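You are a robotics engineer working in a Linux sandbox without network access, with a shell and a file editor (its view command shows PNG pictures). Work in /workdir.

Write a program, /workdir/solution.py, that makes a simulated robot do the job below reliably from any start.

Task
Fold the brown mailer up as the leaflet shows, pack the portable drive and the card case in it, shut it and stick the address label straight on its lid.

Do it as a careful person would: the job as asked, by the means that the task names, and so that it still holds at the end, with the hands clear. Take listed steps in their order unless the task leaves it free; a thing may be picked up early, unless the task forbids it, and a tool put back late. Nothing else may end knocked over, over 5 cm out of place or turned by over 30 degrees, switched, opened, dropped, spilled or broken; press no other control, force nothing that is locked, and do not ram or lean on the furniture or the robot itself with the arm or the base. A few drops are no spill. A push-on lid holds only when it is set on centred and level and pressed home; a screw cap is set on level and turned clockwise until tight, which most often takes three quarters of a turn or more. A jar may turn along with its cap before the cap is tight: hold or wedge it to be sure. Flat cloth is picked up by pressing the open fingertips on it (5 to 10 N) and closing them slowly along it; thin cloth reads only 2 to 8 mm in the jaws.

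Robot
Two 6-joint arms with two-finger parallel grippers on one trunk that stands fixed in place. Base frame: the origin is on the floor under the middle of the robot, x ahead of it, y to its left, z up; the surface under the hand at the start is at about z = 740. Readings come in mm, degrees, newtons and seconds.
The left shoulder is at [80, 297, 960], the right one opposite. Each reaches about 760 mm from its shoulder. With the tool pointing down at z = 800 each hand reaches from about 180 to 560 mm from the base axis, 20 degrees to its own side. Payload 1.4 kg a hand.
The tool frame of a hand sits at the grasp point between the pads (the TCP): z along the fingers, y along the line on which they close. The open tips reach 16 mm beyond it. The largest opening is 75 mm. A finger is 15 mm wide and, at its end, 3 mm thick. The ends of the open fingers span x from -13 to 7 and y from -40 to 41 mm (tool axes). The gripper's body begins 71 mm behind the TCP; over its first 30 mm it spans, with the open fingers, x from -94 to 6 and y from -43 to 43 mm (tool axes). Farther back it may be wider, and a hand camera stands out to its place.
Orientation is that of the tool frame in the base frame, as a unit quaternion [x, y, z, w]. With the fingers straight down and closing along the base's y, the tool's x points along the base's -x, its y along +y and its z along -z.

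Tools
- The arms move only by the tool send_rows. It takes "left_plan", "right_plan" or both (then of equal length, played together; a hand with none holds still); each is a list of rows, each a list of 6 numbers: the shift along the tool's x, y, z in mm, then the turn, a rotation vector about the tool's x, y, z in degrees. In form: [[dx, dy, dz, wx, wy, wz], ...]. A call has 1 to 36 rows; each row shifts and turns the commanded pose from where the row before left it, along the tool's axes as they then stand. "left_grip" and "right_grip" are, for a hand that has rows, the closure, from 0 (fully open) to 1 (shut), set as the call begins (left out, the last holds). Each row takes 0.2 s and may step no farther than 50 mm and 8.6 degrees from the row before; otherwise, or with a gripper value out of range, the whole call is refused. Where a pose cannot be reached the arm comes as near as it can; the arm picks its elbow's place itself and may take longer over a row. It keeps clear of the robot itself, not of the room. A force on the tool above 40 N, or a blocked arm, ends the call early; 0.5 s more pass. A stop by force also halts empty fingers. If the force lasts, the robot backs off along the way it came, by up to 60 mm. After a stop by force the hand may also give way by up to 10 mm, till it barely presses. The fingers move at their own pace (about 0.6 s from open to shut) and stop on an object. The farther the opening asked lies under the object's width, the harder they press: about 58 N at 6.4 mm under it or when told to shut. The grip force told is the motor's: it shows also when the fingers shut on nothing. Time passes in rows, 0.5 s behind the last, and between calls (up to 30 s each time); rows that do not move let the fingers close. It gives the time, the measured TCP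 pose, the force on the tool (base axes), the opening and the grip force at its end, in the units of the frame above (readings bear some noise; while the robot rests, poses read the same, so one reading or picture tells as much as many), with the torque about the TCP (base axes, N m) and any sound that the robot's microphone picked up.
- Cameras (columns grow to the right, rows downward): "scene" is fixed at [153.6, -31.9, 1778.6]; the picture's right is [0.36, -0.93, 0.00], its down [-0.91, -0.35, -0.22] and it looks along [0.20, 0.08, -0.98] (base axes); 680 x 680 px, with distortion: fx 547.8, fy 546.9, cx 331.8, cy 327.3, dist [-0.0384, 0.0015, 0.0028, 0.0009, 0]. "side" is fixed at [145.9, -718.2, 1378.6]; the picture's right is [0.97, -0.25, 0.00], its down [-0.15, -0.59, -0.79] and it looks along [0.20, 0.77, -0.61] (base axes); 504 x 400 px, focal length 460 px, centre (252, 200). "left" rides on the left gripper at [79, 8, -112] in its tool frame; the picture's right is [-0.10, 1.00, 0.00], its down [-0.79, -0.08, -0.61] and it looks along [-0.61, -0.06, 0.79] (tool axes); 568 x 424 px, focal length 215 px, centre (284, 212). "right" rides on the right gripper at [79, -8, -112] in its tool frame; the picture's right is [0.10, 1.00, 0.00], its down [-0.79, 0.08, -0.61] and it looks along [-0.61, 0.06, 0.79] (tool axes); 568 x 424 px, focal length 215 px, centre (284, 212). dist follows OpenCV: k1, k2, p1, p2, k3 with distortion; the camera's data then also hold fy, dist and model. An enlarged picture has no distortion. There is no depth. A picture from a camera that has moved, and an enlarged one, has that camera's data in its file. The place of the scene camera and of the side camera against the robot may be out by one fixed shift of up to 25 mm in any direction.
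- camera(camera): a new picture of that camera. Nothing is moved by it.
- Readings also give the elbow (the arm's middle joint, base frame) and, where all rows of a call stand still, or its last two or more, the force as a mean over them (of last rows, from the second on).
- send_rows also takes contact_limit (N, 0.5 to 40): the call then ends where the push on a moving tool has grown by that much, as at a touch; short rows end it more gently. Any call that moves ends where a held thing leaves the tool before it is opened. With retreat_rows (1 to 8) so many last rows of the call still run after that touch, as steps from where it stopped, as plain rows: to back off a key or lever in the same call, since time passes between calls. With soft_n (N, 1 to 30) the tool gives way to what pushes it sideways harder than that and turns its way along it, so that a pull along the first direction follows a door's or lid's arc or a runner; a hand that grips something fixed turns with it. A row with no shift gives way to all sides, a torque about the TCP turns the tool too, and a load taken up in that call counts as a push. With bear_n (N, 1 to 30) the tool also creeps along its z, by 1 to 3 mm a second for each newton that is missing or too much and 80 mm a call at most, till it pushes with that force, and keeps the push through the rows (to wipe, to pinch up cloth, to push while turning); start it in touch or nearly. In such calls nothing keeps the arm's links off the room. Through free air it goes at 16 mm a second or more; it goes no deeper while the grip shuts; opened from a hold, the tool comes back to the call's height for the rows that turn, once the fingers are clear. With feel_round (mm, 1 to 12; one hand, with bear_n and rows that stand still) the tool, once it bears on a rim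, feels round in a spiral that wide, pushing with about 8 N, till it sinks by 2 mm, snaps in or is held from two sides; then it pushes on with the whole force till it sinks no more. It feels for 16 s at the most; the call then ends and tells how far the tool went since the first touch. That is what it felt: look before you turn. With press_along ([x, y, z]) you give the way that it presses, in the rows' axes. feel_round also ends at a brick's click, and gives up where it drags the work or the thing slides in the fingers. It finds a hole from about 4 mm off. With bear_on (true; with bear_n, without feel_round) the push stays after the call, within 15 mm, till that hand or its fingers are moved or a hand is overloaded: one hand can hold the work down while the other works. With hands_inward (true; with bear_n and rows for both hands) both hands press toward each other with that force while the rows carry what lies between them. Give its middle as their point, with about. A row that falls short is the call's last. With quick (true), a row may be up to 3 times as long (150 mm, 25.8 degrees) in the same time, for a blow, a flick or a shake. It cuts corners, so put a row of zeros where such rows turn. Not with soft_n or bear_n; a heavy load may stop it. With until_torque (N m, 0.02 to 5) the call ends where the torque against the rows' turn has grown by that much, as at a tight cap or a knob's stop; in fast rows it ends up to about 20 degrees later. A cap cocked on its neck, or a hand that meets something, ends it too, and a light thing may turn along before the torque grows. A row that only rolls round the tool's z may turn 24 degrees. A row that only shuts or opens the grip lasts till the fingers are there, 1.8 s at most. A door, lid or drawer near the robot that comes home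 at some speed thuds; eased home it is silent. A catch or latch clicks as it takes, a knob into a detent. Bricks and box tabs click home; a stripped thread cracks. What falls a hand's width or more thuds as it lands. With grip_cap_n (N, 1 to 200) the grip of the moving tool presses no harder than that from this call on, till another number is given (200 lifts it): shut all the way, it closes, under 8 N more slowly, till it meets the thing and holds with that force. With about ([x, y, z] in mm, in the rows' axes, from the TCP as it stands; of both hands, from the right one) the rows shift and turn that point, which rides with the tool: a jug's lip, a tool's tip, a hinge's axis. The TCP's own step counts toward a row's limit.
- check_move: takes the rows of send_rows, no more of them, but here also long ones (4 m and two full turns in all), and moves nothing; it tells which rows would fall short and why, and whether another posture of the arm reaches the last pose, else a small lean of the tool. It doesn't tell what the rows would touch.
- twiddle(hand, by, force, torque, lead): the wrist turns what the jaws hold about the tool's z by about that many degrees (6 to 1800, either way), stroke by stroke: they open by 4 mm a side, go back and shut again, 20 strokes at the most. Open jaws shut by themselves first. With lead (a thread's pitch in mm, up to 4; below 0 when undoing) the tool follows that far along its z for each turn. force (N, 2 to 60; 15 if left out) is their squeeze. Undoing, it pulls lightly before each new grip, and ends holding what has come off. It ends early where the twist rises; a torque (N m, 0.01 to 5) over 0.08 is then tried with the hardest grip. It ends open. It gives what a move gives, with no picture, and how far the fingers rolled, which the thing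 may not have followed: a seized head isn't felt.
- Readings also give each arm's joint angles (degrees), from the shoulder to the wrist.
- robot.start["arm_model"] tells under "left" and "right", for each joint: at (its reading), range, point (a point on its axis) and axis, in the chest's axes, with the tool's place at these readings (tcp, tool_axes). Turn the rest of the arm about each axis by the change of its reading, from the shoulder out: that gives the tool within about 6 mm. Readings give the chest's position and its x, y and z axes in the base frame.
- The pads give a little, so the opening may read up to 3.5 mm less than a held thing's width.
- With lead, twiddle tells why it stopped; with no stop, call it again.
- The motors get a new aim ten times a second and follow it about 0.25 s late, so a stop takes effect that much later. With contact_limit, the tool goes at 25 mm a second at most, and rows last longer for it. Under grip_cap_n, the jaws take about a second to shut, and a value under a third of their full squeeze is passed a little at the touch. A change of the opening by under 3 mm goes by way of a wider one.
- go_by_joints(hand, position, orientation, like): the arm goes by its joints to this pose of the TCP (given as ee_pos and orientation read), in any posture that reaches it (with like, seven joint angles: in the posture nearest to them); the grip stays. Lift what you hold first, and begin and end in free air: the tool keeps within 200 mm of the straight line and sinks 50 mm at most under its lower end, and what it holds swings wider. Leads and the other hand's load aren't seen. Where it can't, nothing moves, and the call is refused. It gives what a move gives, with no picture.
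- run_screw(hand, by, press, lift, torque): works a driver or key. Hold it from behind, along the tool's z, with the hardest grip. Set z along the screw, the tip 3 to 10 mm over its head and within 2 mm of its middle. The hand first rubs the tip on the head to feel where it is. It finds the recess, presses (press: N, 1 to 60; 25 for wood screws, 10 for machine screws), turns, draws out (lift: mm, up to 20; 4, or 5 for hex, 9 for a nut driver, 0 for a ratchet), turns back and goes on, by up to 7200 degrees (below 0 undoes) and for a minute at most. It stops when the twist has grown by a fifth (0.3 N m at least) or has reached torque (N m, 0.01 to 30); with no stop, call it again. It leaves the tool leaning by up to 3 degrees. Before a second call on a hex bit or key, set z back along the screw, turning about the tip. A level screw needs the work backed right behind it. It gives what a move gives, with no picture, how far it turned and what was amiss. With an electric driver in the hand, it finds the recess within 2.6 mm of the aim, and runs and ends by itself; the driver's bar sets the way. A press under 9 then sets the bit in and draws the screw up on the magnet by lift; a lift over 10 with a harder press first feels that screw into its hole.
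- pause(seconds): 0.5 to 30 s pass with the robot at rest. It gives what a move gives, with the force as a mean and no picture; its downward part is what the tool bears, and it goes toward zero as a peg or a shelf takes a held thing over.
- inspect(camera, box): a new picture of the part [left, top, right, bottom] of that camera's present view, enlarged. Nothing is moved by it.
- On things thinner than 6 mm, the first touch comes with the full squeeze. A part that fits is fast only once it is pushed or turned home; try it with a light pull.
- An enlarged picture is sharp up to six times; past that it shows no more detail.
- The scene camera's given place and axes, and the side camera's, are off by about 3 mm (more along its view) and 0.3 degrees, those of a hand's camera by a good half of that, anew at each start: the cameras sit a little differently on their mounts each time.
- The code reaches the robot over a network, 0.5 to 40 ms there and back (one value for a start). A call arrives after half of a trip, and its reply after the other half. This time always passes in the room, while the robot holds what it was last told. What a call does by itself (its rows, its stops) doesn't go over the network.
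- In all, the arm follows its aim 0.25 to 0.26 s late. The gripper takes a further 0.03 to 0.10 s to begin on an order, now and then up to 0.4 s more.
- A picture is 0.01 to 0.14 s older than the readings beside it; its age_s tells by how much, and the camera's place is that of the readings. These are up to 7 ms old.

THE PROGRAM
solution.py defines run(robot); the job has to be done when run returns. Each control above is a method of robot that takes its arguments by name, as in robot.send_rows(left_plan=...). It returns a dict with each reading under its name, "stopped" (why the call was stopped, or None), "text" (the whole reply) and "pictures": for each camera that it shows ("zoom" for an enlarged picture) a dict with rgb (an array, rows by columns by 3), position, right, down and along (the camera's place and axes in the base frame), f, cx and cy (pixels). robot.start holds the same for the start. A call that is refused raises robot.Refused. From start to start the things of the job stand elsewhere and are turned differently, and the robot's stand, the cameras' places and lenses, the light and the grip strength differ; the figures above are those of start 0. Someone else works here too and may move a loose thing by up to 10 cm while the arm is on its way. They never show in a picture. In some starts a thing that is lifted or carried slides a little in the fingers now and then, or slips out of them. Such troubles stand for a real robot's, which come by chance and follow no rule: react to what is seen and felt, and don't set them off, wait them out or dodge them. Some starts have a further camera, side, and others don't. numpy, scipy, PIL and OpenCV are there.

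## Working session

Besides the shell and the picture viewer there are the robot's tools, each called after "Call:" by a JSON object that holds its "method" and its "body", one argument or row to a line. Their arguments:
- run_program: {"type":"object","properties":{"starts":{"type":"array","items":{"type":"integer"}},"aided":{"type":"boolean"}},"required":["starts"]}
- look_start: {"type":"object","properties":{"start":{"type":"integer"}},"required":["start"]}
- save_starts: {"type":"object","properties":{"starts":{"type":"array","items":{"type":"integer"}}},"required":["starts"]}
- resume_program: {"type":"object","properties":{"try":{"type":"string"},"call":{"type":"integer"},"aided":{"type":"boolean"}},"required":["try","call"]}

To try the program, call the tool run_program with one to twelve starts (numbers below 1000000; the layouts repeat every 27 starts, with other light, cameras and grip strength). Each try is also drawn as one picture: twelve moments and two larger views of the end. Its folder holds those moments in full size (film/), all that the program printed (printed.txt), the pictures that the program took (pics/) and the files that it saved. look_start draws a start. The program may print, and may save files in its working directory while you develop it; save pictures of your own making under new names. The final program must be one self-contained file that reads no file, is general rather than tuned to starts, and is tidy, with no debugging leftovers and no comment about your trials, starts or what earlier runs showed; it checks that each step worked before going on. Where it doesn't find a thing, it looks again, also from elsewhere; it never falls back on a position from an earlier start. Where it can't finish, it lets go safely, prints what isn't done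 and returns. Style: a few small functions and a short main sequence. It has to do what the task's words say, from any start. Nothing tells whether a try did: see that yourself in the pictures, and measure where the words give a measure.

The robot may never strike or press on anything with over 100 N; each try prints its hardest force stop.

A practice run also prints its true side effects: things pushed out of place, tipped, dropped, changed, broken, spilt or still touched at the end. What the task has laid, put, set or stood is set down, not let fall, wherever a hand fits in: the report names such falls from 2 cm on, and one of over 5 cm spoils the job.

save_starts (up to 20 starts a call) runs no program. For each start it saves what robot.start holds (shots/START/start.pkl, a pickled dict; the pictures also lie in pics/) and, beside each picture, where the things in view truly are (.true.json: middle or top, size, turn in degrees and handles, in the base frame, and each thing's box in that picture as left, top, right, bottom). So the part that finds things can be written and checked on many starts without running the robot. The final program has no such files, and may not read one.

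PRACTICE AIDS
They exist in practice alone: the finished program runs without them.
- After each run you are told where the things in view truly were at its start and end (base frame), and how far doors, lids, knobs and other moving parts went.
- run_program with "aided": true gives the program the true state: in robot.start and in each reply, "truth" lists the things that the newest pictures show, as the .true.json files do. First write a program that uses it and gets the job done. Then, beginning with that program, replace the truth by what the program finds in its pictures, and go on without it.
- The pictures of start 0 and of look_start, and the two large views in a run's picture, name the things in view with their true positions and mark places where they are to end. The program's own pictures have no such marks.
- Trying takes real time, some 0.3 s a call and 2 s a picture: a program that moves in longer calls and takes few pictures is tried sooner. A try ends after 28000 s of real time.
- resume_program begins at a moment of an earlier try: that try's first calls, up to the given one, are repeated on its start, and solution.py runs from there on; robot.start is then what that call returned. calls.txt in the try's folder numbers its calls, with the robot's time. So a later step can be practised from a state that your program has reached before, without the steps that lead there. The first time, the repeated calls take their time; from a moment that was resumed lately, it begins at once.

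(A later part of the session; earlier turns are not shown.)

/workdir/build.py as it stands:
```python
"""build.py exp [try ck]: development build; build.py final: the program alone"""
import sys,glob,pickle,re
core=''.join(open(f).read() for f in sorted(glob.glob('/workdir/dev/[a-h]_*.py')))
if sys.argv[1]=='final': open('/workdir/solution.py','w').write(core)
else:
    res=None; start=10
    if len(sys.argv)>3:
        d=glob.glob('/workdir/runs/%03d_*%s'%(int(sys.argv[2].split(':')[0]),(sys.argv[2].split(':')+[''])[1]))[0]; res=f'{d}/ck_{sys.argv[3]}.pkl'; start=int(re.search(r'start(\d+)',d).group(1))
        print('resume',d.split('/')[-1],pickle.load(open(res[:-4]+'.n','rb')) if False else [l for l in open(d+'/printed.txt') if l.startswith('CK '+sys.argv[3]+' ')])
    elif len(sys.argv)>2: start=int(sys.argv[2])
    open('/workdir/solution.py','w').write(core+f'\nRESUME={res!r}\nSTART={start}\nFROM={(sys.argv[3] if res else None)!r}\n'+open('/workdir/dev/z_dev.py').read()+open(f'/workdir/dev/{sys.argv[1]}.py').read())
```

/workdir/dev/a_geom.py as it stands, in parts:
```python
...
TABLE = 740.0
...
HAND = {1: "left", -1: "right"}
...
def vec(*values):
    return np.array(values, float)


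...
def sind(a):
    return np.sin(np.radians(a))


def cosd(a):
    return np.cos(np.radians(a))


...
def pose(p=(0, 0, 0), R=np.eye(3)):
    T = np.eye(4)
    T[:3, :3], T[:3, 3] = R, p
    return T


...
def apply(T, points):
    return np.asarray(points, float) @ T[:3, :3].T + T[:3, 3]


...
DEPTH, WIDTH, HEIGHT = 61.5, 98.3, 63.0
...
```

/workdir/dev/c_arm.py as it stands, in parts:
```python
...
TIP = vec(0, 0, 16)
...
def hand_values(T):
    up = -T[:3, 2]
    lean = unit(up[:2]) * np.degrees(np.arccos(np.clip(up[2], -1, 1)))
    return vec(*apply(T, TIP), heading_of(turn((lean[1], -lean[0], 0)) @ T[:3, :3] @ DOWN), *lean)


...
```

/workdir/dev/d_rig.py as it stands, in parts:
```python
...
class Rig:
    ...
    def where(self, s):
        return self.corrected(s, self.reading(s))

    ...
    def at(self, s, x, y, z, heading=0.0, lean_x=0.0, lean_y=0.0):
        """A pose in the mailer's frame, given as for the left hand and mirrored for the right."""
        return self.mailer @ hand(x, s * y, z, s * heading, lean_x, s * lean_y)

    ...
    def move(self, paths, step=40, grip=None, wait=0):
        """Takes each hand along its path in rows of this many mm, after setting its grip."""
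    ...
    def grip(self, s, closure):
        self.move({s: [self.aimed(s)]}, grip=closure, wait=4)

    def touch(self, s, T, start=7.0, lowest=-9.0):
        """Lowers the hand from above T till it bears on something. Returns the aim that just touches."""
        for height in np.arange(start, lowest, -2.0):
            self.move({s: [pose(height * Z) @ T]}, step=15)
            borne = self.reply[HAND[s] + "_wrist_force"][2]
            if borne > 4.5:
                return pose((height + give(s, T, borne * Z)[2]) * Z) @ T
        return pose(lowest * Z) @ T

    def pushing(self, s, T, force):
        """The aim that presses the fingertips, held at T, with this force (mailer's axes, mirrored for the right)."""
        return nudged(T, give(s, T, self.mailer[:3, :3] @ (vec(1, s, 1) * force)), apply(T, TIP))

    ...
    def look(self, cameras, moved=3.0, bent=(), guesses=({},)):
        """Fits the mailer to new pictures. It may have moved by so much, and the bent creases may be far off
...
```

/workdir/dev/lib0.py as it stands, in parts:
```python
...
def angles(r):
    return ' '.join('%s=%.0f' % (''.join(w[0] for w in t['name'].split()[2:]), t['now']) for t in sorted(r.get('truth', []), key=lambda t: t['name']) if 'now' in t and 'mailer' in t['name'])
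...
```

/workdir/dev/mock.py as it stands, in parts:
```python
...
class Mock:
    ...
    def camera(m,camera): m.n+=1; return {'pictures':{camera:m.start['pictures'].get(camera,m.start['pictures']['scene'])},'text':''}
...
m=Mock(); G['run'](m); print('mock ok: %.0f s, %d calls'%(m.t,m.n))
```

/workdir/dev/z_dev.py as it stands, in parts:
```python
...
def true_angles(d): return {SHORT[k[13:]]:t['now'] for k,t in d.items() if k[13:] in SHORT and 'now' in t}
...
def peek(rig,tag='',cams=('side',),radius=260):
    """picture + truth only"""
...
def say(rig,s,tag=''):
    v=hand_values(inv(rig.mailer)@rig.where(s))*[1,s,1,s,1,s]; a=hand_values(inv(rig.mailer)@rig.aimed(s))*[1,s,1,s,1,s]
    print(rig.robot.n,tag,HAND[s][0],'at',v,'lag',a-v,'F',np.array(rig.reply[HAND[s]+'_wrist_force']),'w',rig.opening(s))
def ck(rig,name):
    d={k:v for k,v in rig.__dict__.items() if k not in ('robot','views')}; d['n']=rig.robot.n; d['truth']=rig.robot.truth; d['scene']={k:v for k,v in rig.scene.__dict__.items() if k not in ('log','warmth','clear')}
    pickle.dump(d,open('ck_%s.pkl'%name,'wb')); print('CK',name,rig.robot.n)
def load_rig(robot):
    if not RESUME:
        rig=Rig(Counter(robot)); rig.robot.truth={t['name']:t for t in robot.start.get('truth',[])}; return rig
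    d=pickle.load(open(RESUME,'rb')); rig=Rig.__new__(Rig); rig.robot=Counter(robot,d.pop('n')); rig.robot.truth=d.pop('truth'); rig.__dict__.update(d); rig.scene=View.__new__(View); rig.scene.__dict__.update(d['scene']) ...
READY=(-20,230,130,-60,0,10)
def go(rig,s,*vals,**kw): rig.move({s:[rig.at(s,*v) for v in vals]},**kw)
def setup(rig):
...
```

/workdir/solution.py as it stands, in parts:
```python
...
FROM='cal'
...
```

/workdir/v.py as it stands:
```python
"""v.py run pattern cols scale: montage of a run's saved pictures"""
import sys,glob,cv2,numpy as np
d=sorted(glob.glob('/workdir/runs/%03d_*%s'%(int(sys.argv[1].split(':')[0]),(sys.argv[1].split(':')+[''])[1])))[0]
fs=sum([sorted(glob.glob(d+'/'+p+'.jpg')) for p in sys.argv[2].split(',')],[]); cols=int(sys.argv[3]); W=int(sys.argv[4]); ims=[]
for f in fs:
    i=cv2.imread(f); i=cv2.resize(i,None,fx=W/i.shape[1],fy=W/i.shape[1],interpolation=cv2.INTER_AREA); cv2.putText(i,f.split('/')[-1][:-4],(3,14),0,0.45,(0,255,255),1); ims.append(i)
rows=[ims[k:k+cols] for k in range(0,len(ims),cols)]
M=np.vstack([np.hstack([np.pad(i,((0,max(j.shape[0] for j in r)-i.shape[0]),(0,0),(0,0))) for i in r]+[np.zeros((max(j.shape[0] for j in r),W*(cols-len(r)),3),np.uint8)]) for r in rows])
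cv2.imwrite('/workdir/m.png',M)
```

Call:
{"method": "resume_program", "body": {
  "try": "018_start10",
  "call": 20,
  "aided": true
}}

```text
start 10: the program ran to its end; ended at 72 s after 45 calls; force stops 0; side effects: rp box is still touched; picture: runs/026_start10/film.png
truly, at the start (base frame, mm): brown mailer middle [397.0, -44.0, 741.0], turned -90.0 degrees; portable drive middle [362.0, 283.0, 749.0], turned -15.0 degrees; brown mailer inside top [401.0, -44.0, 743.0], turned -90.0 degrees; card case middle [584.0, 210.0, 748.0], turned 147.0 degrees; address label middle [527.0, -394.0, 815.0], turned -88.0 degrees; brown mailer right front ear middle [304.0, -166.0, 741.0], turned to -0.0 degrees (shut 90.0, open 0.0); brown mailer front wall middle [304.0, -44.0, 741.0], turned to 0.0 degrees (shut 90.0, open 0.0); brown mailer right outer wall middle [396.0, -174.0, 741.0], turned to 0.0 degrees (shut 90.0, open 0.0); brown mailer right wall top middle [396.0, -209.0, 741.0], turned to 0.0 degrees (shut 90.0, open 0.0); brown mailer right inner wall middle [395.0, -243.0, 741.0], turned to 0.0 degrees (shut 90.0, open 0.0); brown mailer right back ear middle [488.0, -167.0, 741.0], turned to 0.0 degrees (shut 90.0, open 0.0); brown mailer back wall middle [490.0, -45.0, 741.0], turned to -0.0 degrees (shut 90.0, open 0.0); brown mailer left front ear middle [306.0, 79.0, 741.0], turned to -0.0 degrees (shut 90.0, open 0.0); brown mailer left outer wall middle [397.0, 86.0, 741.0], turned to 0.0 degrees (shut 90.0, open 0.0); brown mailer left wall top middle [397.0, 121.0, 741.0], turned to 0.0 degrees (shut 90.0, open 0.0); brown mailer right lid wing middle [581.0, -156.0, 741.0], turned to 0.0 degrees (shut 90.0, open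 0.0)
truly, at the end (base frame, mm): brown mailer middle [401.0, -44.0, 741.0], turned -92.0 degrees; portable drive middle [362.0, 283.0, 749.0], turned -15.0 degrees; brown mailer inside top [405.0, -44.0, 743.0], turned -92.0 degrees; card case middle [584.0, 210.0, 748.0], turned 147.0 degrees; address label middle [527.0, -394.0, 815.0], turned -88.0 degrees; brown mailer back wall middle [494.0, -48.0, 741.0], turned to 0.0 degrees (shut 90.0, open 0.0); brown mailer right outer wall middle [396.0, -174.0, 742.0], turned to 0.5 degrees (shut 90.0, open 0.0); brown mailer right back ear middle [488.0, -170.0, 742.0], turned to 0.0 degrees (shut 90.0, open 0.0); brown mailer front wall middle [308.0, -41.0, 741.0], turned to 0.0 degrees (shut 90.0, open 0.0); brown mailer right wall top middle [395.0, -209.0, 742.0], turned to -0.0 degrees (shut 90.0, open 0.0); brown mailer right front ear middle [305.0, -163.0, 742.0], turned to 0.0 degrees (shut 90.0, open 0.0); brown mailer left inner wall middle [408.0, 155.0, 742.0], turned to -0.0 degrees (shut 90.0, open 0.0); brown mailer right inner wall middle [393.0, -243.0, 742.0], turned to -0.0 degrees (shut 90.0, open 0.0); brown mailer left wall top middle [407.0, 121.0, 742.0], turned to -0.0 degrees (shut 90.0, open 0.0); brown mailer lid middle [585.0, -51.0, 742.0], turned to -0.0 degrees (shut 90.0, open 0.0); brown mailer left outer wall middle [406.0, 86.0, 742.0], turned to 0.2 degrees (shut 90.0, open 0.0)
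truly, parts that move: brown mailer right front ear turns from 90 (shut) to 0 (open) degrees: -0 at the start, -0 to -0 on the way, 0 at the end; brown mailer front wall turns from 90 (shut) to 0 (open) degrees: 0 at the start, 0 to 1.1 on the way, 0 at the end; brown mailer right outer wall turns from 90 (shut) to 0 (open) degrees: 0 at the start, 0 to 0.6 on the way, 0.5 at the end; brown mailer right wall top turns from 90 (shut) to 0 (open) degrees: 0 at the start, 0 to 0 on the way, -0 at the end; brown mailer right inner wall turns from 90 (shut) to 0 (open) degrees: 0 at the start, 0 to 0 on the way, -0 at the end; brown mailer right back ear turns from 90 (shut) to 0 (open) degrees: 0 at the start, 0 to 0 on the way, 0 at the end; brown mailer back wall turns from 90 (shut) to 0 (open) degrees: -0 at the start, -0 to -0 on the way, 0 at the end; brown mailer left front ear turns from 90 (shut) to 0 (open) degrees: -0 at the start, -0 to -0 on the way, 0 at the end
1.9 -0.  -0.   0.3] F [-3.   2.7 11.3] w 0.2
35      box [395.9 -43.7  -0.3] true 397 -44 741 0 t0 
36 push l at [-119.5   45.8    5.3  -90.9  -16.2   11.2] lag [19.9 -7.4  9.2 -0.3 -5.1  0.9] F [-5.6  1.3 -0.9] w 0.2
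37      box [395.9 -43.7  -0.3] true 400 -44 741 -2 t0 
38 h4 l at [-99.6  36.3  19.6 -91.6 -21.5  12.5] lag [ 6.  -1.6  2.8  0.  -1.3  0.1] F [ 1.2 -1.1 -0.5] w 0.2
39      box [395.9 -43.7  -0.3] true 401 -44 741 -2 t0 
40 t15 l at [-92.3  36.1  32.3 -91.8 -22.8  13. ] lag [ 2.1 -0.5  1.9  0.2 -0.3 -0.5] F [-0.1 -0.1 -1.3] w 0.2
41      box [395.9 -43.7  -0.3] true 401 -44 741 -2 t0 
42 t30 l at [-85.2  37.5  47.9 -91.8 -22.9  12.8] lag [ 1.3 -1.9  1.4  0.2 -0.2 -0.3] F [ 0.2  0.  -0.7] w 0.2
43      box [395.9 -43.7  -0.3] true 401 -44 741 -2 t0 
44 t45 l at [-74.7  36.1  61.2 -91.7 -23.4  12.6] lag [ 1.  -0.4  1.1  0.1  0.2 -0.1] F [-0.4 -0.8 -0.5] w 0.2
45      box [395.9 -43.7  -0.3] true 401 -44 741 -2 t0 
46 free l at [-137.2   39.8   12.5  -89.9  -15.1   11.9] lag [ 0.2  0.3 -0.2 -0.   0.1  0.1] F [ 0.4 -0.2 -0.2] w 0.2
47      box [395.9 -43.7  -0.3] true 401 -44 741 -2 t0 
48 70 l at [-61.   36.6  54.  -90.8 -27.   12.5] lag [-0.7  0.1  0.8  0.1  0.3 -0.1] F [0.  0.5 0.6] w 0.2
49      box [395.9 -43.7  -0.3] true 401 -44 741 -2 t0 
50 90 l at [-39.9  37.7  57.7 -91.  -21.2  12.5] lag [-0.6 -1.  -0.4 -0.2  0.4 -0. ] F [-0.3  1.8 -0.2] w 0.2
51      box [395.9 -43.7  -0.3] true 401 -44 741 -2 t0 
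52 110 l at [-24.5  38.5  51.8 -91.3 -13.8  12.5] lag [-0.1 -0.8 -0.2  0.   0.3 -0.2] F [-2.7  2.   0.2] w 0.2
53      box [395.9 -43.7  -0.3] true 401 -44 741 -2 t0 
54 130 l at [-12.2  39.2  39.7 -91.2  -6.5  12.1] lag [-0.3 -0.4  0.2 -0.2  0.5  0.1] F [-1.8  2.4 -0.6] w 0.2
55      box [395.9 -43.7  -0.3] true 401 -44 741 -2 t0 
56 150 l at [ -7.1  40.9  24.4 -91.   -2.7  11.9] lag [-0.9 -0.6  0.6  0.   0.3 -0. ] F [-1.5  1.6  0.6] w 0.2
57      box [395.9 -43.7  -0.3] true 401 -44 741 -2 t0 
58 165 l at [ -9.4  42.3  11.5 -90.5  -1.1  11.5] lag [-0.1 -0.7  0.6  0.   0.2  0.2] F [-2.6  2.6 -0.2] w 0.2
59      box [395.9 -43.7  -0.3] true 401 -44 741 -2 t0 
60 175 l at [-12.5  43.2   3.  -90.5   0.1  11.4] lag [ 0.  -0.8  0.   0.4  0.   0.2] F [-2.2  1.3  0.1] w 0.2
61      box [395.9 -43.7  -0.3] true 401 -44 741 -2 t0 
62 free l at [-81.8  40.8  44.1 -90.1   0.   11.8] lag [ 0.6 -0.7  1.2  0.1  0.   0.2] F [ 0.9 -0.7 -1.1] w 0.2
63      box [395.9 -43.7  -0.3] true 401 -44 741 -2 t0 
65   box [395.9 -43.7  -0.3] true 401 -44 741 -2 t0
```

```bash
cd /workdir; head -3 runs/026*/printed.txt; python3 v.py 26 'r03[579]*' 3 500
```

```text
28 hold r at [ 19.7  33.3   0.  -60.8   9.8  31.1] lag [  8.6  19.5 -18.4  -2.3  -2.8  -6.3] F [-1.3  1.1 19.1] w 0.0
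34 land 8.2 l at [-130.4   41.6    2.2  -89.9  -14.9   11.6] lag [ 0.  -1.5 -1.9 -0.  -0.   0.3] F [-3.   2.7 11.3] w 0.2
35      box [395.9 -43.7  -0.3] true 397 -44 741 0 t0 
```

View /workdir/m.png

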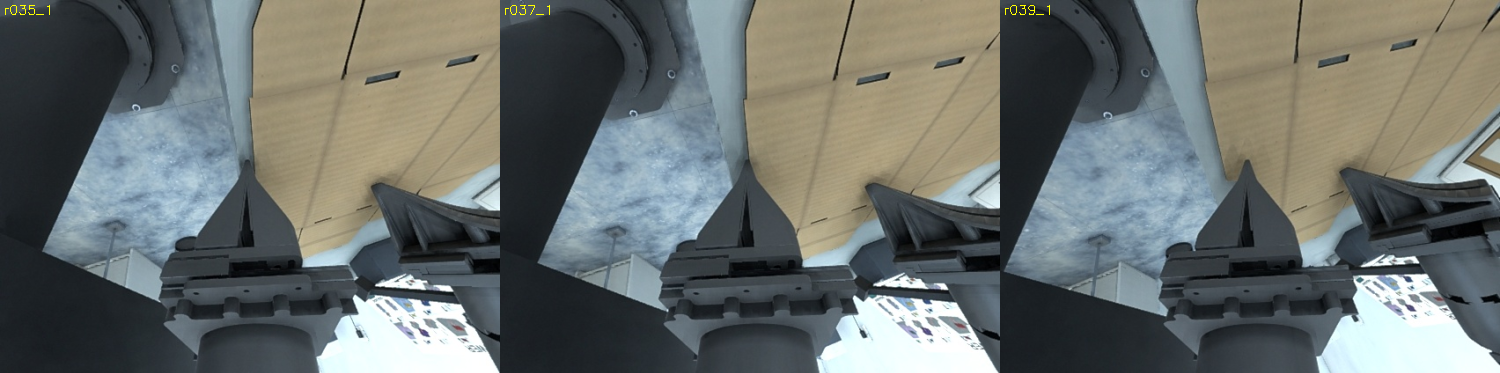

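```bash
cd /workdir; python3 - <<'EOF'
p='dev/d_rig.py'; s=open(p).read()
a=s.index('    def touch('); b=s.index('    def pushing(')
s=s[:a]+'''    def touch(self, s, T, start=7.0, lowest=-9.0):
        """Lowers the hand from above T till it bears on something. Returns T at the height of that touch."""
        for height in np.arange(start, lowest, -2.0):
            self.move({s: [pose(height * Z) @ T]}, step=15)
            if self.reply[HAND[s] + "_wrist_force"][2] > 4.5:
                break
        return pose((self.where(s)[2, 3] - T[2, 3]) * Z) @ T

'''+s[b:]
open(p,'w').write(s)
EOF
cat > dev/x2.py <<'EOF'
def hold(rig,s,u,v,a=-60,lx=-10,ly=25,F=30):
    go(rig,s,(u,v,50,a,lx,ly),grip=1); T=rig.touch(s,rig.at(s,u,v,3,a,lx,ly)); rig.move({s:[rig.pushing(s,T,(0,0,-F))]},step=10); say(rig,s,'hold'); return T
def tr(rig,s,tag,cam=None):
    if not globals().get('MOCK'): say(rig,s,tag); peek(rig,'   ',[cam or s])
def run(robot):
    rig=load_rig(robot)
    if not FROM: setup(rig); ck(rig,'cal')
    H=hold(rig,-1,20,20,-60,10,32); s=1; L=62.2
    def P(t,out,h=0,lean=-15): return rig.at(s,-DEPTH-L*cosd(t)-3-out,30,L*sind(t)+h,-90,lean,14)
    rig.move({s:[P(0,4,90),P(0,4,22)]},grip=1); h0=apply(rig.touch(s,P(0,4,2)),TIP)[2]-TABLE; tr(rig,s,'land %.1f'%h0)
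    rig.move({s:[rig.pushing(s,P(0,0,h0),(11,0,-10))],-1:[rig.pushing(-1,H,(-6,0,-30))]},step=8); say(rig,-1,'hold'); tr(rig,s,'push')
    rig.move({s:[rig.pushing(s,P(0,0,h0+4),(11,0,0))]},step=1.5); tr(rig,s,'h4')
    for t in (15,30,45):
        rig.move({s:[rig.pushing(s,P(t,0,h0),(12,0,-1))]},step=4); tr(rig,s,'t%d'%t)
    rig.move({s:[P(45,0),P(25,8),P(12,12)],-1:[rig.pushing(-1,H,(-3,0,-30))]},step=10); tr(rig,s,'free')
    if rig.angles['front']<8 and not globals().get('MOCK'): return
    def Q(t,r=50,lean=-22,f=0): return rig.pushing(s,rig.at(s,-DEPTH-r*cosd(t)-3*sind(t),30,r*sind(t)-3*cosd(t),-90,lean,14),(f*sind(t),0,f*cosd(t)))
    rig.move({s:[Q(8,56,-22),Q(30,52,-24,4),Q(50,50,-24,5),Q(70,50,-22,6)]},step=8); tr(rig,s,'70')
    for t in (90,110,130,150,165,175):
        rig.move({s:[Q(t,50,min(-22+(t-70)/3,0),7)]},step=8); tr(rig,s,'%d'%t)
    rig.move({s:[Q(t,50,0) for t in (150,120,90,70)]},step=15); tr(rig,s,'free'); go(rig,1,READY); peek(rig,'',['scene'])
EOF
python3 build.py x2 18 cal && python3 dev/mock.py | tail -4
```

```text
resume 018_start10 ['CK cal 20\n']
mock ok: 31 s, 20 calls
```

Call:
{"method": "resume_program", "body": {
  "try": "018_start10",
  "call": 20,
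  "aided": true
}}

```text
start 10: the program ran to its end; ended at 59 s after 27 calls; force stops 0; side effects: rp box is still touched; picture: runs/027_start10/film.png
truly, at the start (base frame, mm): brown mailer middle [397.0, -44.0, 741.0], turned -90.0 degrees; portable drive middle [362.0, 283.0, 749.0], turned -15.0 degrees; brown mailer inside top [401.0, -44.0, 743.0], turned -90.0 degrees; card case middle [584.0, 210.0, 748.0], turned 147.0 degrees; address label middle [527.0, -394.0, 815.0], turned -88.0 degrees; brown mailer right front ear middle [304.0, -166.0, 741.0], turned to -0.0 degrees (shut 90.0, open 0.0); brown mailer front wall middle [304.0, -44.0, 741.0], turned to 0.0 degrees (shut 90.0, open 0.0); brown mailer right outer wall middle [396.0, -174.0, 741.0], turned to 0.0 degrees (shut 90.0, open 0.0); brown mailer right wall top middle [396.0, -209.0, 741.0], turned to 0.0 degrees (shut 90.0, open 0.0); brown mailer right inner wall middle [395.0, -243.0, 741.0], turned to 0.0 degrees (shut 90.0, open 0.0); brown mailer right back ear middle [488.0, -167.0, 741.0], turned to 0.0 degrees (shut 90.0, open 0.0); brown mailer back wall middle [490.0, -45.0, 741.0], turned to -0.0 degrees (shut 90.0, open 0.0); brown mailer left front ear middle [306.0, 79.0, 741.0], turned to -0.0 degrees (shut 90.0, open 0.0); brown mailer left outer wall middle [397.0, 86.0, 741.0], turned to 0.0 degrees (shut 90.0, open 0.0); brown mailer left wall top middle [397.0, 121.0, 741.0], turned to 0.0 degrees (shut 90.0, open 0.0); brown mailer right lid wing middle [581.0, -156.0, 741.0], turned to 0.0 degrees (shut 90.0, open 0.0)
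truly, at the end (base frame, mm): brown mailer middle [398.0, -44.0, 741.0], turned -91.0 degrees; portable drive middle [362.0, 283.0, 749.0], turned -15.0 degrees; brown mailer inside top [402.0, -44.0, 743.0], turned -91.0 degrees; card case middle [584.0, 210.0, 748.0], turned 147.0 degrees; address label middle [527.0, -394.0, 815.0], turned -88.0 degrees; brown mailer front wall middle [305.0, -42.0, 741.0], turned to 0.0 degrees (shut 90.0, open 0.0); brown mailer back wall middle [491.0, -45.0, 742.0], turned to 0.0 degrees (shut 90.0, open 0.0); brown mailer right outer wall middle [395.0, -174.0, 741.0], turned to 0.0 degrees (shut 90.0, open 0.0); brown mailer left front ear middle [308.0, 80.0, 742.0], turned to 0.0 degrees (shut 90.0, open 0.0); brown mailer right back ear middle [487.0, -168.0, 742.0], turned to 0.0 degrees (shut 90.0, open 0.0); brown mailer right wall top middle [395.0, -209.0, 742.0], turned to -0.0 degrees (shut 90.0, open 0.0); brown mailer right front ear middle [304.0, -165.0, 742.0], turned to 0.0 degrees (shut 90.0, open 0.0); brown mailer left outer wall middle [400.0, 86.0, 742.0], turned to 0.1 degrees (shut 90.0, open 0.0); brown mailer lid middle [582.0, -47.0, 742.0], turned to 0.0 degrees (shut 90.0, open 0.0); brown mailer left back ear middle [491.0, 77.0, 742.0], turned to 0.0 degrees (shut 90.0, open 0.0); brown mailer right inner wall middle [394.0, -243.0, 742.0], turned to -0.0 degrees (shut 90.0, open 0.0)
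truly, parts that move: brown mailer right front ear turns from 90 (shut) to 0 (open) degrees: -0 at the start, -0 to -0 on the way, 0 at the end; brown mailer front wall turns from 90 (shut) to 0 (open) degrees: 0 at the start, 0 to 8.8 on the way, 0 at the end; brown mailer right outer wall turns from 90 (shut) to 0 (open) degrees: 0 at the start, 0 to 0 on the way, 0 at the end; brown mailer right wall top turns from 90 (shut) to 0 (open) degrees: 0 at the start, 0 to 0 on the way, -0 at the end; brown mailer right inner wall turns from 90 (shut) to 0 (open) degrees: 0 at the start, 0 to 0 on the way, -0 at the end; brown mailer right back ear turns from 90 (shut) to 0 (open) degrees: 0 at the start, 0 to 0 on the way, 0 at the end; brown mailer back wall turns from 90 (shut) to 0 (open) degrees: -0 at the start, -0 to -0 on the way, 0 at the end; brown mailer left front ear turns from 90 (shut) to 0 (open) degrees: -0 at the start, -0 to -0 on the way, 0 at the end
29 hold r at [ 16.7  23.8  -2.1 -60.5  10.3  31.3] lag [ 13.2  25.  -25.4  -3.2  -4.1  -8.2] F [ 0.1 -0.5 27.2] w 0.0
34 land 2.8 l at [-130.8   31.     2.8  -90.   -14.5   13.7] lag [ 0.5 -1.  -0.4  0.  -0.4  0.3] F [-2.2  2.5  5.3] w 0.2
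35      box [395.9 -43.7  -0.3] true 397 -44 741 0 t0 
36 hold r at [ 13.5  24.3  -2.8 -59.9  11.   30.9] lag [ -7.8  25.8 -22.7  -1.    0.3  -8.2] F [ 4.9 -0.4 27.2] w 0.0
36 push l at [-123.8   34.2    2.6  -90.3  -15.2   13.4] lag [22.4 -1.6  4.1 -0.8 -5.6 -0.2] F [-12.6   0.4  14.3] w 0.2
37      box [395.9 -43.7  -0.3] true 397 -44 741 0 t0 
38 h4 l at [-122.9   33.3    4.3  -91.2  -15.    13.5] lag [31.8 -8.1 13.3 -0.4 -8.4  1.1] F [-10.1   3.    0. ] w 0.2
39      box [395.9 -43.7  -0.3] true 397 -44 741 0 t0 
40 t15 l at [-121.1   33.9   13.9  -91.1  -14.9   13.4] lag [34.3 -8.3 16.1 -0.6 -9.   1.1] F [-9.5  1.6 -2.3] w 0.2
41      box [395.9 -43.7  -0.3] true 397 -44 741 -1 t0 front=0/9
42 t30 l at [-82.8  25.8  42.9 -91.8 -23.5  14.7] lag [ 2.4 -0.2  2.3  0.1 -0.5 -0.2] F [-0.4 -0.3 -1.8] w 0.2
43      box [395.9 -43.7  -0.3] true 398 -44 741 -1 t0 front=9/0
44 t45 l at [-71.2  26.1  57.2 -91.7 -23.9  14.4] lag [ 1.  -0.4  1.   0.  -0.1  0.1] F [-0.8  0.1 -1.9] w 0.2
45      box [395.9 -43.7  -0.3] true 398 -44 741 -1 t0 
46 free l at [-137.6   30.8   13.4  -90.1  -15.1   14. ] lag [ 0.6 -0.8 -1.1  0.1  0.1 -0. ] F [-0.6  0.5  1.6] w 0.2
47      box [395.9 -43.7  -0.3] true 398 -44 741 -1 t0
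```

```bash
cd /workdir; cat > dev/x2.py <<'EOF'
def hold(rig,s,u,v,a=-60,lx=-10,ly=25,F=30):
    go(rig,s,(u,v,50,a,lx,ly),grip=1); T=rig.touch(s,rig.at(s,u,v,3,a,lx,ly)); rig.move({s:[rig.pushing(s,T,(0,0,-F))]},step=10); say(rig,s,'hold'); return T
def tr(rig,s,tag,cam=None):
    if not globals().get('MOCK'): say(rig,s,tag); peek(rig,'   ',[cam or s])
def run(robot):
    rig=load_rig(robot)
    if not FROM: setup(rig); ck(rig,'cal')
    H=hold(rig,-1,20,20,-60,10,32); s=1; L=62.2
    def P(t,out,h=0,lean=-15): return rig.at(s,-DEPTH-L*cosd(t)-out,30,L*sind(t)+h,-90,lean,12)@pose((0,15,0))
    rig.move({s:[P(0,4,90),P(0,4,22)]},grip=0.6); h0=(rig.touch(s,P(0,4,2))-P(0,4,0))[2,3]; tr(rig,s,'land %.1f'%h0)
    rig.move({s:[rig.pushing(s,P(0,0,h0),(13,0,-10))],-1:[rig.pushing(-1,H,(-6,0,-30))]},step=8); tr(rig,s,'push')
    rig.move({s:[rig.pushing(s,P(0,0,h0+4),(13,0,0))]},step=1.5); tr(rig,s,'h4')
    for t in (10,16,22,30,45):
        rig.move({s:[rig.pushing(s,P(t,0,h0),(14,0,1))]},step=4); tr(rig,s,'t%d'%t)
        if rig.angles['front']<1 and not globals().get('MOCK'): return
    rig.move({s:[P(45,0),P(25,8),P(12,12)],-1:[rig.pushing(-1,H,(-3,0,-30))]},step=10); tr(rig,s,'free')
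    if rig.angles['front']<8 and not globals().get('MOCK'): return
    rig.grip(s,1)
    def Q(t,r=50,lean=-22,f=0): return rig.pushing(s,rig.at(s,-DEPTH-r*cosd(t)-3*sind(t),30,r*sind(t)-3*cosd(t),-90,lean,14),(f*sind(t),0,f*cosd(t)))
    rig.move({s:[Q(8,56,-22),Q(30,52,-24,4),Q(50,50,-24,5),Q(70,50,-22,6)]},step=8); tr(rig,s,'70')
    for t in (90,110,130,150,165,175):
        rig.move({s:[Q(t,50,min(-22+(t-70)/3,0),7)]},step=8); tr(rig,s,'%d'%t)
    rig.move({s:[Q(t,50,0) for t in (150,120,90,70)]},step=15); tr(rig,s,'free'); go(rig,1,READY); peek(rig,'',['scene'])
EOF
python3 build.py x2 18 cal && python3 dev/mock.py | tail -4
```

```text
resume 018_start10 ['CK cal 20\n']
mock ok: 34 s, 23 calls
```

Call:
{"method": "resume_program", "body": {
  "try": "018_start10",
  "call": 20,
  "aided": true
}}

```text
start 10: the program crashed; ended at 54 s after 21 calls; force stops 1, the hardest at 40 N; side effects: rp box is still touched; rp box front is still touched; picture: runs/028_start10/film.png
truly, at the start (base frame, mm): brown mailer middle [397.0, -44.0, 741.0], turned -90.0 degrees; portable drive middle [362.0, 283.0, 749.0], turned -15.0 degrees; brown mailer inside top [401.0, -44.0, 743.0], turned -90.0 degrees; card case middle [584.0, 210.0, 748.0], turned 147.0 degrees; address label middle [527.0, -394.0, 815.0], turned -88.0 degrees; brown mailer right front ear middle [304.0, -166.0, 741.0], turned to -0.0 degrees (shut 90.0, open 0.0); brown mailer front wall middle [304.0, -44.0, 741.0], turned to 0.0 degrees (shut 90.0, open 0.0); brown mailer right outer wall middle [396.0, -174.0, 741.0], turned to 0.0 degrees (shut 90.0, open 0.0); brown mailer right wall top middle [396.0, -209.0, 741.0], turned to 0.0 degrees (shut 90.0,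 open 0.0); brown mailer right inner wall middle [395.0, -243.0, 741.0], turned to 0.0 degrees (shut 90.0, open 0.0); brown mailer right back ear middle [488.0, -167.0, 741.0], turned to 0.0 degrees (shut 90.0, open 0.0); brown mailer back wall middle [490.0, -45.0, 741.0], turned to -0.0 degrees (shut 90.0, open 0.0); brown mailer left front ear middle [306.0, 79.0, 741.0], turned to -0.0 degrees (shut 90.0, open 0.0); brown mailer left outer wall middle [397.0, 86.0, 741.0], turned to 0.0 degrees (shut 90.0, open 0.0); brown mailer left wall top middle [397.0, 121.0, 741.0], turned to 0.0 degrees (shut 90.0, open 0.0); brown mailer right lid wing middle [581.0, -156.0, 741.0], turned to 0.0 degrees (shut 90.0, open 0.0)
truly, at the end (base frame, mm): brown mailer middle [398.0, -42.0, 741.0], turned -93.0 degrees; portable drive middle [362.0, 283.0, 749.0], turned -15.0 degrees; brown mailer inside top [402.0, -42.0, 743.0], turned -93.0 degrees; card case middle [584.0, 210.0, 748.0], turned 147.0 degrees; address label middle [527.0, -394.0, 815.0], turned -88.0 degrees; brown mailer front wall middle [306.0, -37.0, 742.0], turned to 0.3 degrees (shut 90.0, open 0.0); brown mailer back wall middle [492.0, -46.0, 741.0], turned to 0.0 degrees (shut 90.0, open 0.0); brown mailer left front ear middle [313.0, 85.0, 742.0], turned to 0.0 degrees (shut 90.0, open 0.0); brown mailer right outer wall middle [392.0, -172.0, 742.0], turned to 0.4 degrees (shut 90.0, open 0.0); brown mailer right back ear middle [484.0, -168.0, 742.0], turned to 0.0 degrees (shut 90.0, open 0.0); brown mailer right wall top middle [391.0, -206.0, 742.0], turned to -0.1 degrees (shut 90.0, open 0.0); brown mailer right front ear middle [301.0, -160.0, 742.0], turned to 0.0 degrees (shut 90.0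, open 0.0); brown mailer left outer wall middle [405.0, 88.0, 742.0], turned to 0.1 degrees (shut 90.0, open 0.0); brown mailer lid middle [583.0, -50.0, 741.0], turned to -0.0 degrees (shut 90.0, open 0.0); brown mailer right inner wall middle [389.0, -241.0, 742.0], turned to -0.1 degrees (shut 90.0, open 0.0); brown mailer left back ear middle [496.0, 76.0, 742.0], turned to 0.3 degrees (shut 90.0, open 0.0)
truly, parts that move: brown mailer right front ear turns from 90 (shut) to 0 (open) degrees: -0 at the start, -0 to -0 on the way, 0 at the end; brown mailer front wall turns from 90 (shut) to 0 (open) degrees: 0 at the start, 0 to 0.3 on the way, 0.3 at the end; brown mailer right outer wall turns from 90 (shut) to 0 (open) degrees: 0 at the start, 0 to 0.4 on the way, 0.4 at the end; brown mailer right wall top turns from 90 (shut) to 0 (open) degrees: 0 at the start, -0.1 to 0 on the way, -0.1 at the end; brown mailer right inner wall turns from 90 (shut) to 0 (open) degrees: 0 at the start, -0.1 to 0 on the way, -0.1 at the end; brown mailer right back ear turns from 90 (shut) to 0 (open) degrees: 0 at the start, 0 to 0 on the way, 0 at the end; brown mailer back wall turns from 90 (shut) to 0 (open) degrees: -0 at the start, -0 to -0 on the way, 0 at the end; brown mailer left front ear turns from 90 (shut) to 0 (open) degrees: -0 at the start, -0 to -0 on the way, 0 at the end
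29 hold r at [ 16.7  23.8  -2.1 -60.5  10.3  31.3] lag [ 13.2  25.  -25.4  -3.2  -4.1  -8.2] F [ 0.1 -0.5 27.2] w 0.0
35 land 2.2 l at [-112.8   30.9    6.1  -90.   -15.    12. ] lag [-0.1 -0.4 -1.8  0.   0.   0. ] F [-1.5  0.9  6.1] w 29.9
36      box [395.9 -43.7  -0.3] true 397 -44 741 0 t0 
37 push l at [-106.3   33.7    6.2  -90.4  -15.2   11.4] lag [29.3 -3.2  5.9 -1.1 -7.1  0.3] F [-12.4   1.4  12.2] w 30.6
38      box [395.9 -43.7  -0.3] true 397 -44 741 0 t0 
39 h4 l at [-104.9   33.3    7.7  -91.5  -15.2   11.6] lag [38.3 -9.  15.3 -0.5 -9.8  1.1] F [-10.7  -1.1   2.7] w 30.9
40      box [395.9 -43.7  -0.3] true 397 -44 741 -1 t0 
  TXT 41 stops so far: 1, the hardest at 40 N
  TXT 41 stopped in row 3 (right hand): the force on the tool passed its limit at 40 N (the readings are from after the stop); the commanded pose is now the measured one
Traceback (most recent call last):
  File "solution.py", line 626, in run
    rig.move({s:[rig.pushing(s,P(t,0,h0),(14,0,1))]},step=4); tr(rig,s,'t%d'%t)
    ~~~~~~~~^^^^^^^^^^^^^^^^^^^^^^^^^^^^^^^^^^^^^^^^^^^^^^^^
  File "solution.py", line 460, in move
    raise Stuck(self.reply["stopped"] or "a hand fell short of its aim")
<run_path>.Stuck: stopped in row 3 (right hand): the force on the tool passed its limit at 40 N (the readings are from after the stop); the commanded pose is now the measured one
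```

View /workdir/runs/028_start10/film.png

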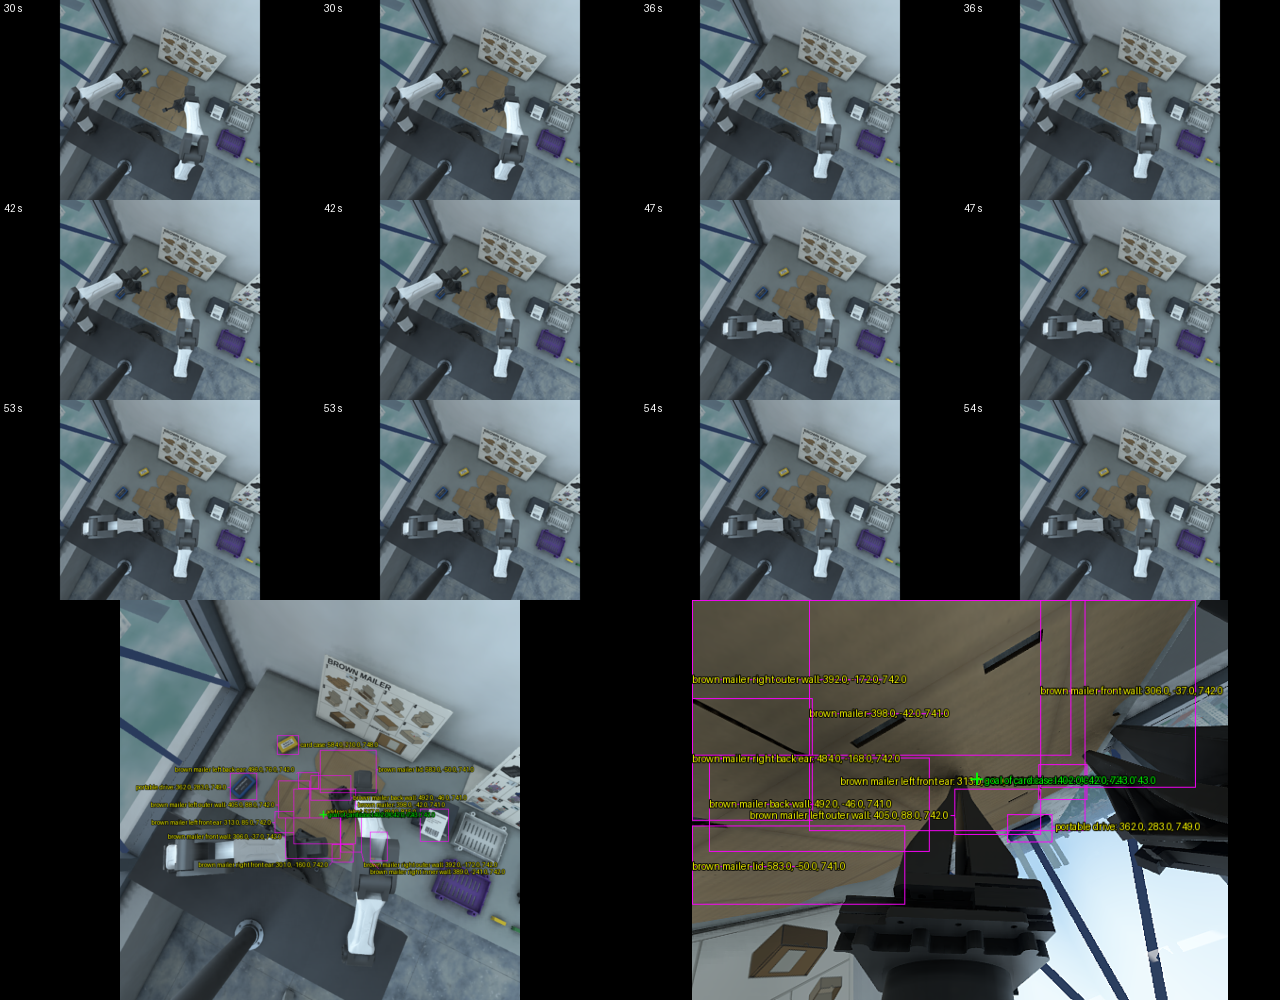

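```bash
cd /workdir; cat > dev/x2.py <<'EOF'
def hold(rig,s,u,v,a=-60,lx=-10,ly=25,F=22):
    go(rig,s,(u,v,50,a,lx,ly),grip=1); T=rig.touch(s,rig.at(s,u,v,3,a,lx,ly)); rig.move({s:[rig.pushing(s,T,(0,0,-F))]},step=10); return T
def leave(rig,s,T): rig.move({s:[T,pose(50*Z)@T]},step=20)
def scoop(rig,s,H,edge,inward,L,a,lean,finger,push,heights,keys):
    edge=vec(*edge,0); inward=vec(*inward,0)
    def P(out,h): return rig.at(s,*(edge+(L-np.sqrt(L*L-min(max(h-2,0),L)**2)*(h<70)-L*(h>=70)-out)*inward+h*Z),a,*lean)@pose((0,-15*finger*s,0))
    rig.move({s:[P(5,90),P(5,20)]},grip=0.6); h0=(rig.touch(s,P(5,2))-P(5,0))[2,3]
    rig.move({s:[rig.pushing(s,P(0,h0),push*inward-8*Z)],-s:[rig.pushing(-s,H,-0.5*push*inward*[1,-1,1]-22*Z)]},step=8)
    rig.move({s:[rig.pushing(s,P(0,h0+4),push*inward)]},step=1.5)
    for h in heights:
        rig.move({s:[rig.pushing(s,P(0,h0+h),push*inward+2*Z)]},step=3)
        if globals().get('MOCK'): continue
        R=rig.robot; R.camera(camera=HAND[s]); ta=true_angles(R.fresh); m=R.fresh.get('brown mailer'); R.fresh={}
        print(keys[0],'h',h,'%.1f'%(hand_values(rig.where(s)@pose((0,15*finger*s,0)))[2]-TABLE-h0),np.array(rig.reply[HAND[s]+'_wrist_force']),'%.0f'%rig.reply[HAND[-s]+'_wrist_force'][2],[ta.get(k) for k in keys],m and m['yaw'])
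        if max(ta.get(k,0) for k in keys)<1: break
    rig.move({s:[P(0,h),P(12,h),P(12,h)+np.outer([0,0,1,0],[0,0,0,60])]},step=12); leave(rig,-s,H)
    rig.move({t:[rig.at(t,*READY)] for t in HAND}); rig.look(['scene',1,-1],bent=keys,guesses=({},{keys[0]:15}))
def run(robot):
    rig=load_rig(robot)
    if not FROM: setup(rig); ck(rig,'cal')
    scoop(rig,1,hold(rig,-1,20,20,-60,10,32),(-123.7,30),(1,0),62,-90,(-15,12),-1,10,(7,11,16,22,30,42),['front'])
    scoop(rig,1,hold(rig,-1,180,20,-40,-28,20),(195,141),(0,-1),54,0,(-25,14),1,10,(7,11,16,22,30,38),[('wing',1),'lid','back'])
    scoop(rig,1,hold(rig,-1,-40,-20,-60,0,25),(-88,151.5),(0,-1),56,0,(0,14),1,9,(7,11,16,22,30,40),[('front ear',1),'front'])
EOF
python3 build.py x2 18 cal && python3 dev/mock.py | tail -8
```

```text
resume 018_start10 ['CK cal 20\n']
mock ok: 75 s, 48 calls
```

Call:
{"method": "resume_program", "body": {
  "try": "018_start10",
  "call": 20,
  "aided": true
}}

```text
start 10: the program ran to its end; ended at 133 s after 101 calls; force stops 0; side effects: none; picture: runs/029_start10/film.png
truly, at the start (base frame, mm): brown mailer middle [397.0, -44.0, 741.0], turned -90.0 degrees; portable drive middle [362.0, 283.0, 749.0], turned -15.0 degrees; brown mailer inside top [401.0, -44.0, 743.0], turned -90.0 degrees; card case middle [584.0, 210.0, 748.0], turned 147.0 degrees; address label middle [527.0, -394.0, 815.0], turned -88.0 degrees; brown mailer right front ear middle [304.0, -166.0, 741.0], turned to -0.0 degrees (shut 90.0, open 0.0); brown mailer front wall middle [304.0, -44.0, 741.0], turned to 0.0 degrees (shut 90.0, open 0.0); brown mailer right outer wall middle [396.0, -174.0, 741.0], turned to 0.0 degrees (shut 90.0, open 0.0); brown mailer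 right wall top middle [396.0, -209.0, 741.0], turned to 0.0 degrees (shut 90.0, open 0.0); brown mailer right inner wall middle [395.0, -243.0, 741.0], turned to 0.0 degrees (shut 90.0, open 0.0); brown mailer right back ear middle [488.0, -167.0, 741.0], turned to 0.0 degrees (shut 90.0, open 0.0); brown mailer back wall middle [490.0, -45.0, 741.0], turned to -0.0 degrees (shut 90.0, open 0.0); brown mailer left front ear middle [306.0, 79.0, 741.0], turned to -0.0 degrees (shut 90.0, open 0.0); brown mailer left outer wall middle [397.0, 86.0, 741.0], turned to 0.0 degrees (shut 90.0, open 0.0); brown mailer left wall top middle [397.0, 121.0, 741.0], turned to 0.0 degrees (shut 90.0, open 0.0); brown mailer right lid wing middle [581.0, -156.0, 741.0], turned to 0.0 degrees (shut 90.0, open 0.0)
truly, at the end (base frame, mm): brown mailer middle [402.0, -43.0, 742.0], turned -91.0 degrees; portable drive middle [362.0, 283.0, 749.0], turned -15.0 degrees; brown mailer inside top [406.0, -43.0, 743.0], turned -91.0 degrees; card case middle [584.0, 210.0, 748.0], turned 147.0 degrees; address label middle [527.0, -394.0, 815.0], turned -88.0 degrees; brown mailer left inner wall middle [405.0, 156.0, 742.0], turned to -0.0 degrees (shut 90.0, open 0.0); brown mailer right inner wall middle [399.0, -242.0, 742.0], turned to -0.0 degrees (shut 90.0, open 0.0); brown mailer left wall top middle [404.0, 122.0, 742.0], turned to -0.0 degrees (shut 90.0, open 0.0); brown mailer right wall top middle [399.0, -208.0, 742.0], turned to -0.0 degrees (shut 90.0, open 0.0); brown mailer left outer wall middle [404.0, 87.0, 742.0], turned to 0.0 degrees (shut 90.0, open 0.0); brown mailer right outer wall middle [400.0, -173.0, 742.0], turned to 0.2 degrees (shut 90.0, open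 0.0); brown mailer left front ear middle [312.0, 80.0, 750.0], turned to 18.5 degrees (shut 90.0, open 0.0); brown mailer right front ear middle [308.0, -164.0, 742.0], turned to 0.0 degrees (shut 90.0, open 0.0); brown mailer left back ear middle [495.0, 78.0, 742.0], turned to 0.1 degrees (shut 90.0, open 0.0); brown mailer right back ear middle [491.0, -166.0, 742.0], turned to 0.1 degrees (shut 90.0, open 0.0); label feeder middle [565.0, -393.0, 777.0], turned -88.0 degrees
truly, parts that move: brown mailer right front ear turns from 90 (shut) to 0 (open) degrees: -0 at the start, -0 to -0 on the way, 0 at the end; brown mailer front wall turns from 90 (shut) to 0 (open) degrees: 0 at the start, 0 to 2.1 on the way, 0 at the end; brown mailer right outer wall turns from 90 (shut) to 0 (open) degrees: 0 at the start, 0 to 0.3 on the way, 0.2 at the end; brown mailer right wall top turns from 90 (shut) to 0 (open) degrees: 0 at the start, 0 to 0 on the way, -0 at the end; brown mailer right inner wall turns from 90 (shut) to 0 (open) degrees: 0 at the start, 0 to 0 on the way, -0 at the end; brown mailer right back ear turns from 90 (shut) to 0 (open) degrees: 0 at the start, 0 to 0.1 on the way, 0.1 at the end; brown mailer back wall turns from 90 (shut) to 0 (open) degrees: -0 at the start, -0 to -0 on the way, -0 at the end; brown mailer left front ear turns from 90 (shut) to 0 (open) degrees: -0 at the start, -0 to 45.1 on the way, 18.5 at the end
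front h 7 4.3 [-8.7  1.3 -1.1] 21 [2.1] -91.0
front h 11 16.1 [ 0.2 -0.5 -1.3] 20 [0.9] -91.0
47 look['scene', 1, -1] q0.97 box [396.8 -44.2  -1. ] true 398 -44 741 -1 t0 
('wing', 1) h 7 4.8 [-0.8  9.4  0.8] 22 [2.3, 0.0, -0.0] -91.0
('wing', 1) h 11 7.6 [-0.5  8.8 -1. ] 22 [5.1, 0.0, -0.0] -91.0
('wing', 1) h 16 12.5 [-0.5 10.  -0.8] 22 [10.2, 0.0, -0.0] -91.0
('wing', 1) h 22 19.8 [2.7 9.3 0.2] 22 [18.7, 0.0, -0.0] -91.0
('wing', 1) h 30 30.2 [-2.8  8.9  3. ] 21 [32.3, 0.0, -0.0] -91.0
('wing', 1) h 38 40.6 [-1.9  9.2  5.3] 21 [47.5, 0.0, -0.0] -91.0
85 look['scene', 1, -1] q0.97 box [400.  -43.   -0.8] true 402 -43 742 -1 t0 wL=18/?
('front ear', 1) h 7 6.8 [-0.5  9.  -0.3] 18 [5.5, 0.3] -91.0
('front ear', 1) h 11 10.7 [ 2.4  6.2 -0.6] 18 [9.2, 0.1] -91.0
('front ear', 1) h 16 14.5 [-0.2  7.3  0.2] 19 [13.4, 0.1] -91.0
('front ear', 1) h 22 20.7 [0.2 6.5 0.7] 18 [20.0, 0.1] -91.0
('front ear', 1) h 30 29.6 [-0.6  7.2  1.5] 18 [29.8, 0.0] -91.0
('front ear', 1) h 40 41.3 [0.6 8.  5.2] 18 [45.1, 0.0] -91.0
121 look['scene', 1, -1] q0.97 box [399.8 -43.   -0.7] true 402 -43 742 -1 t0 feL=17/18 wL=18/?
```

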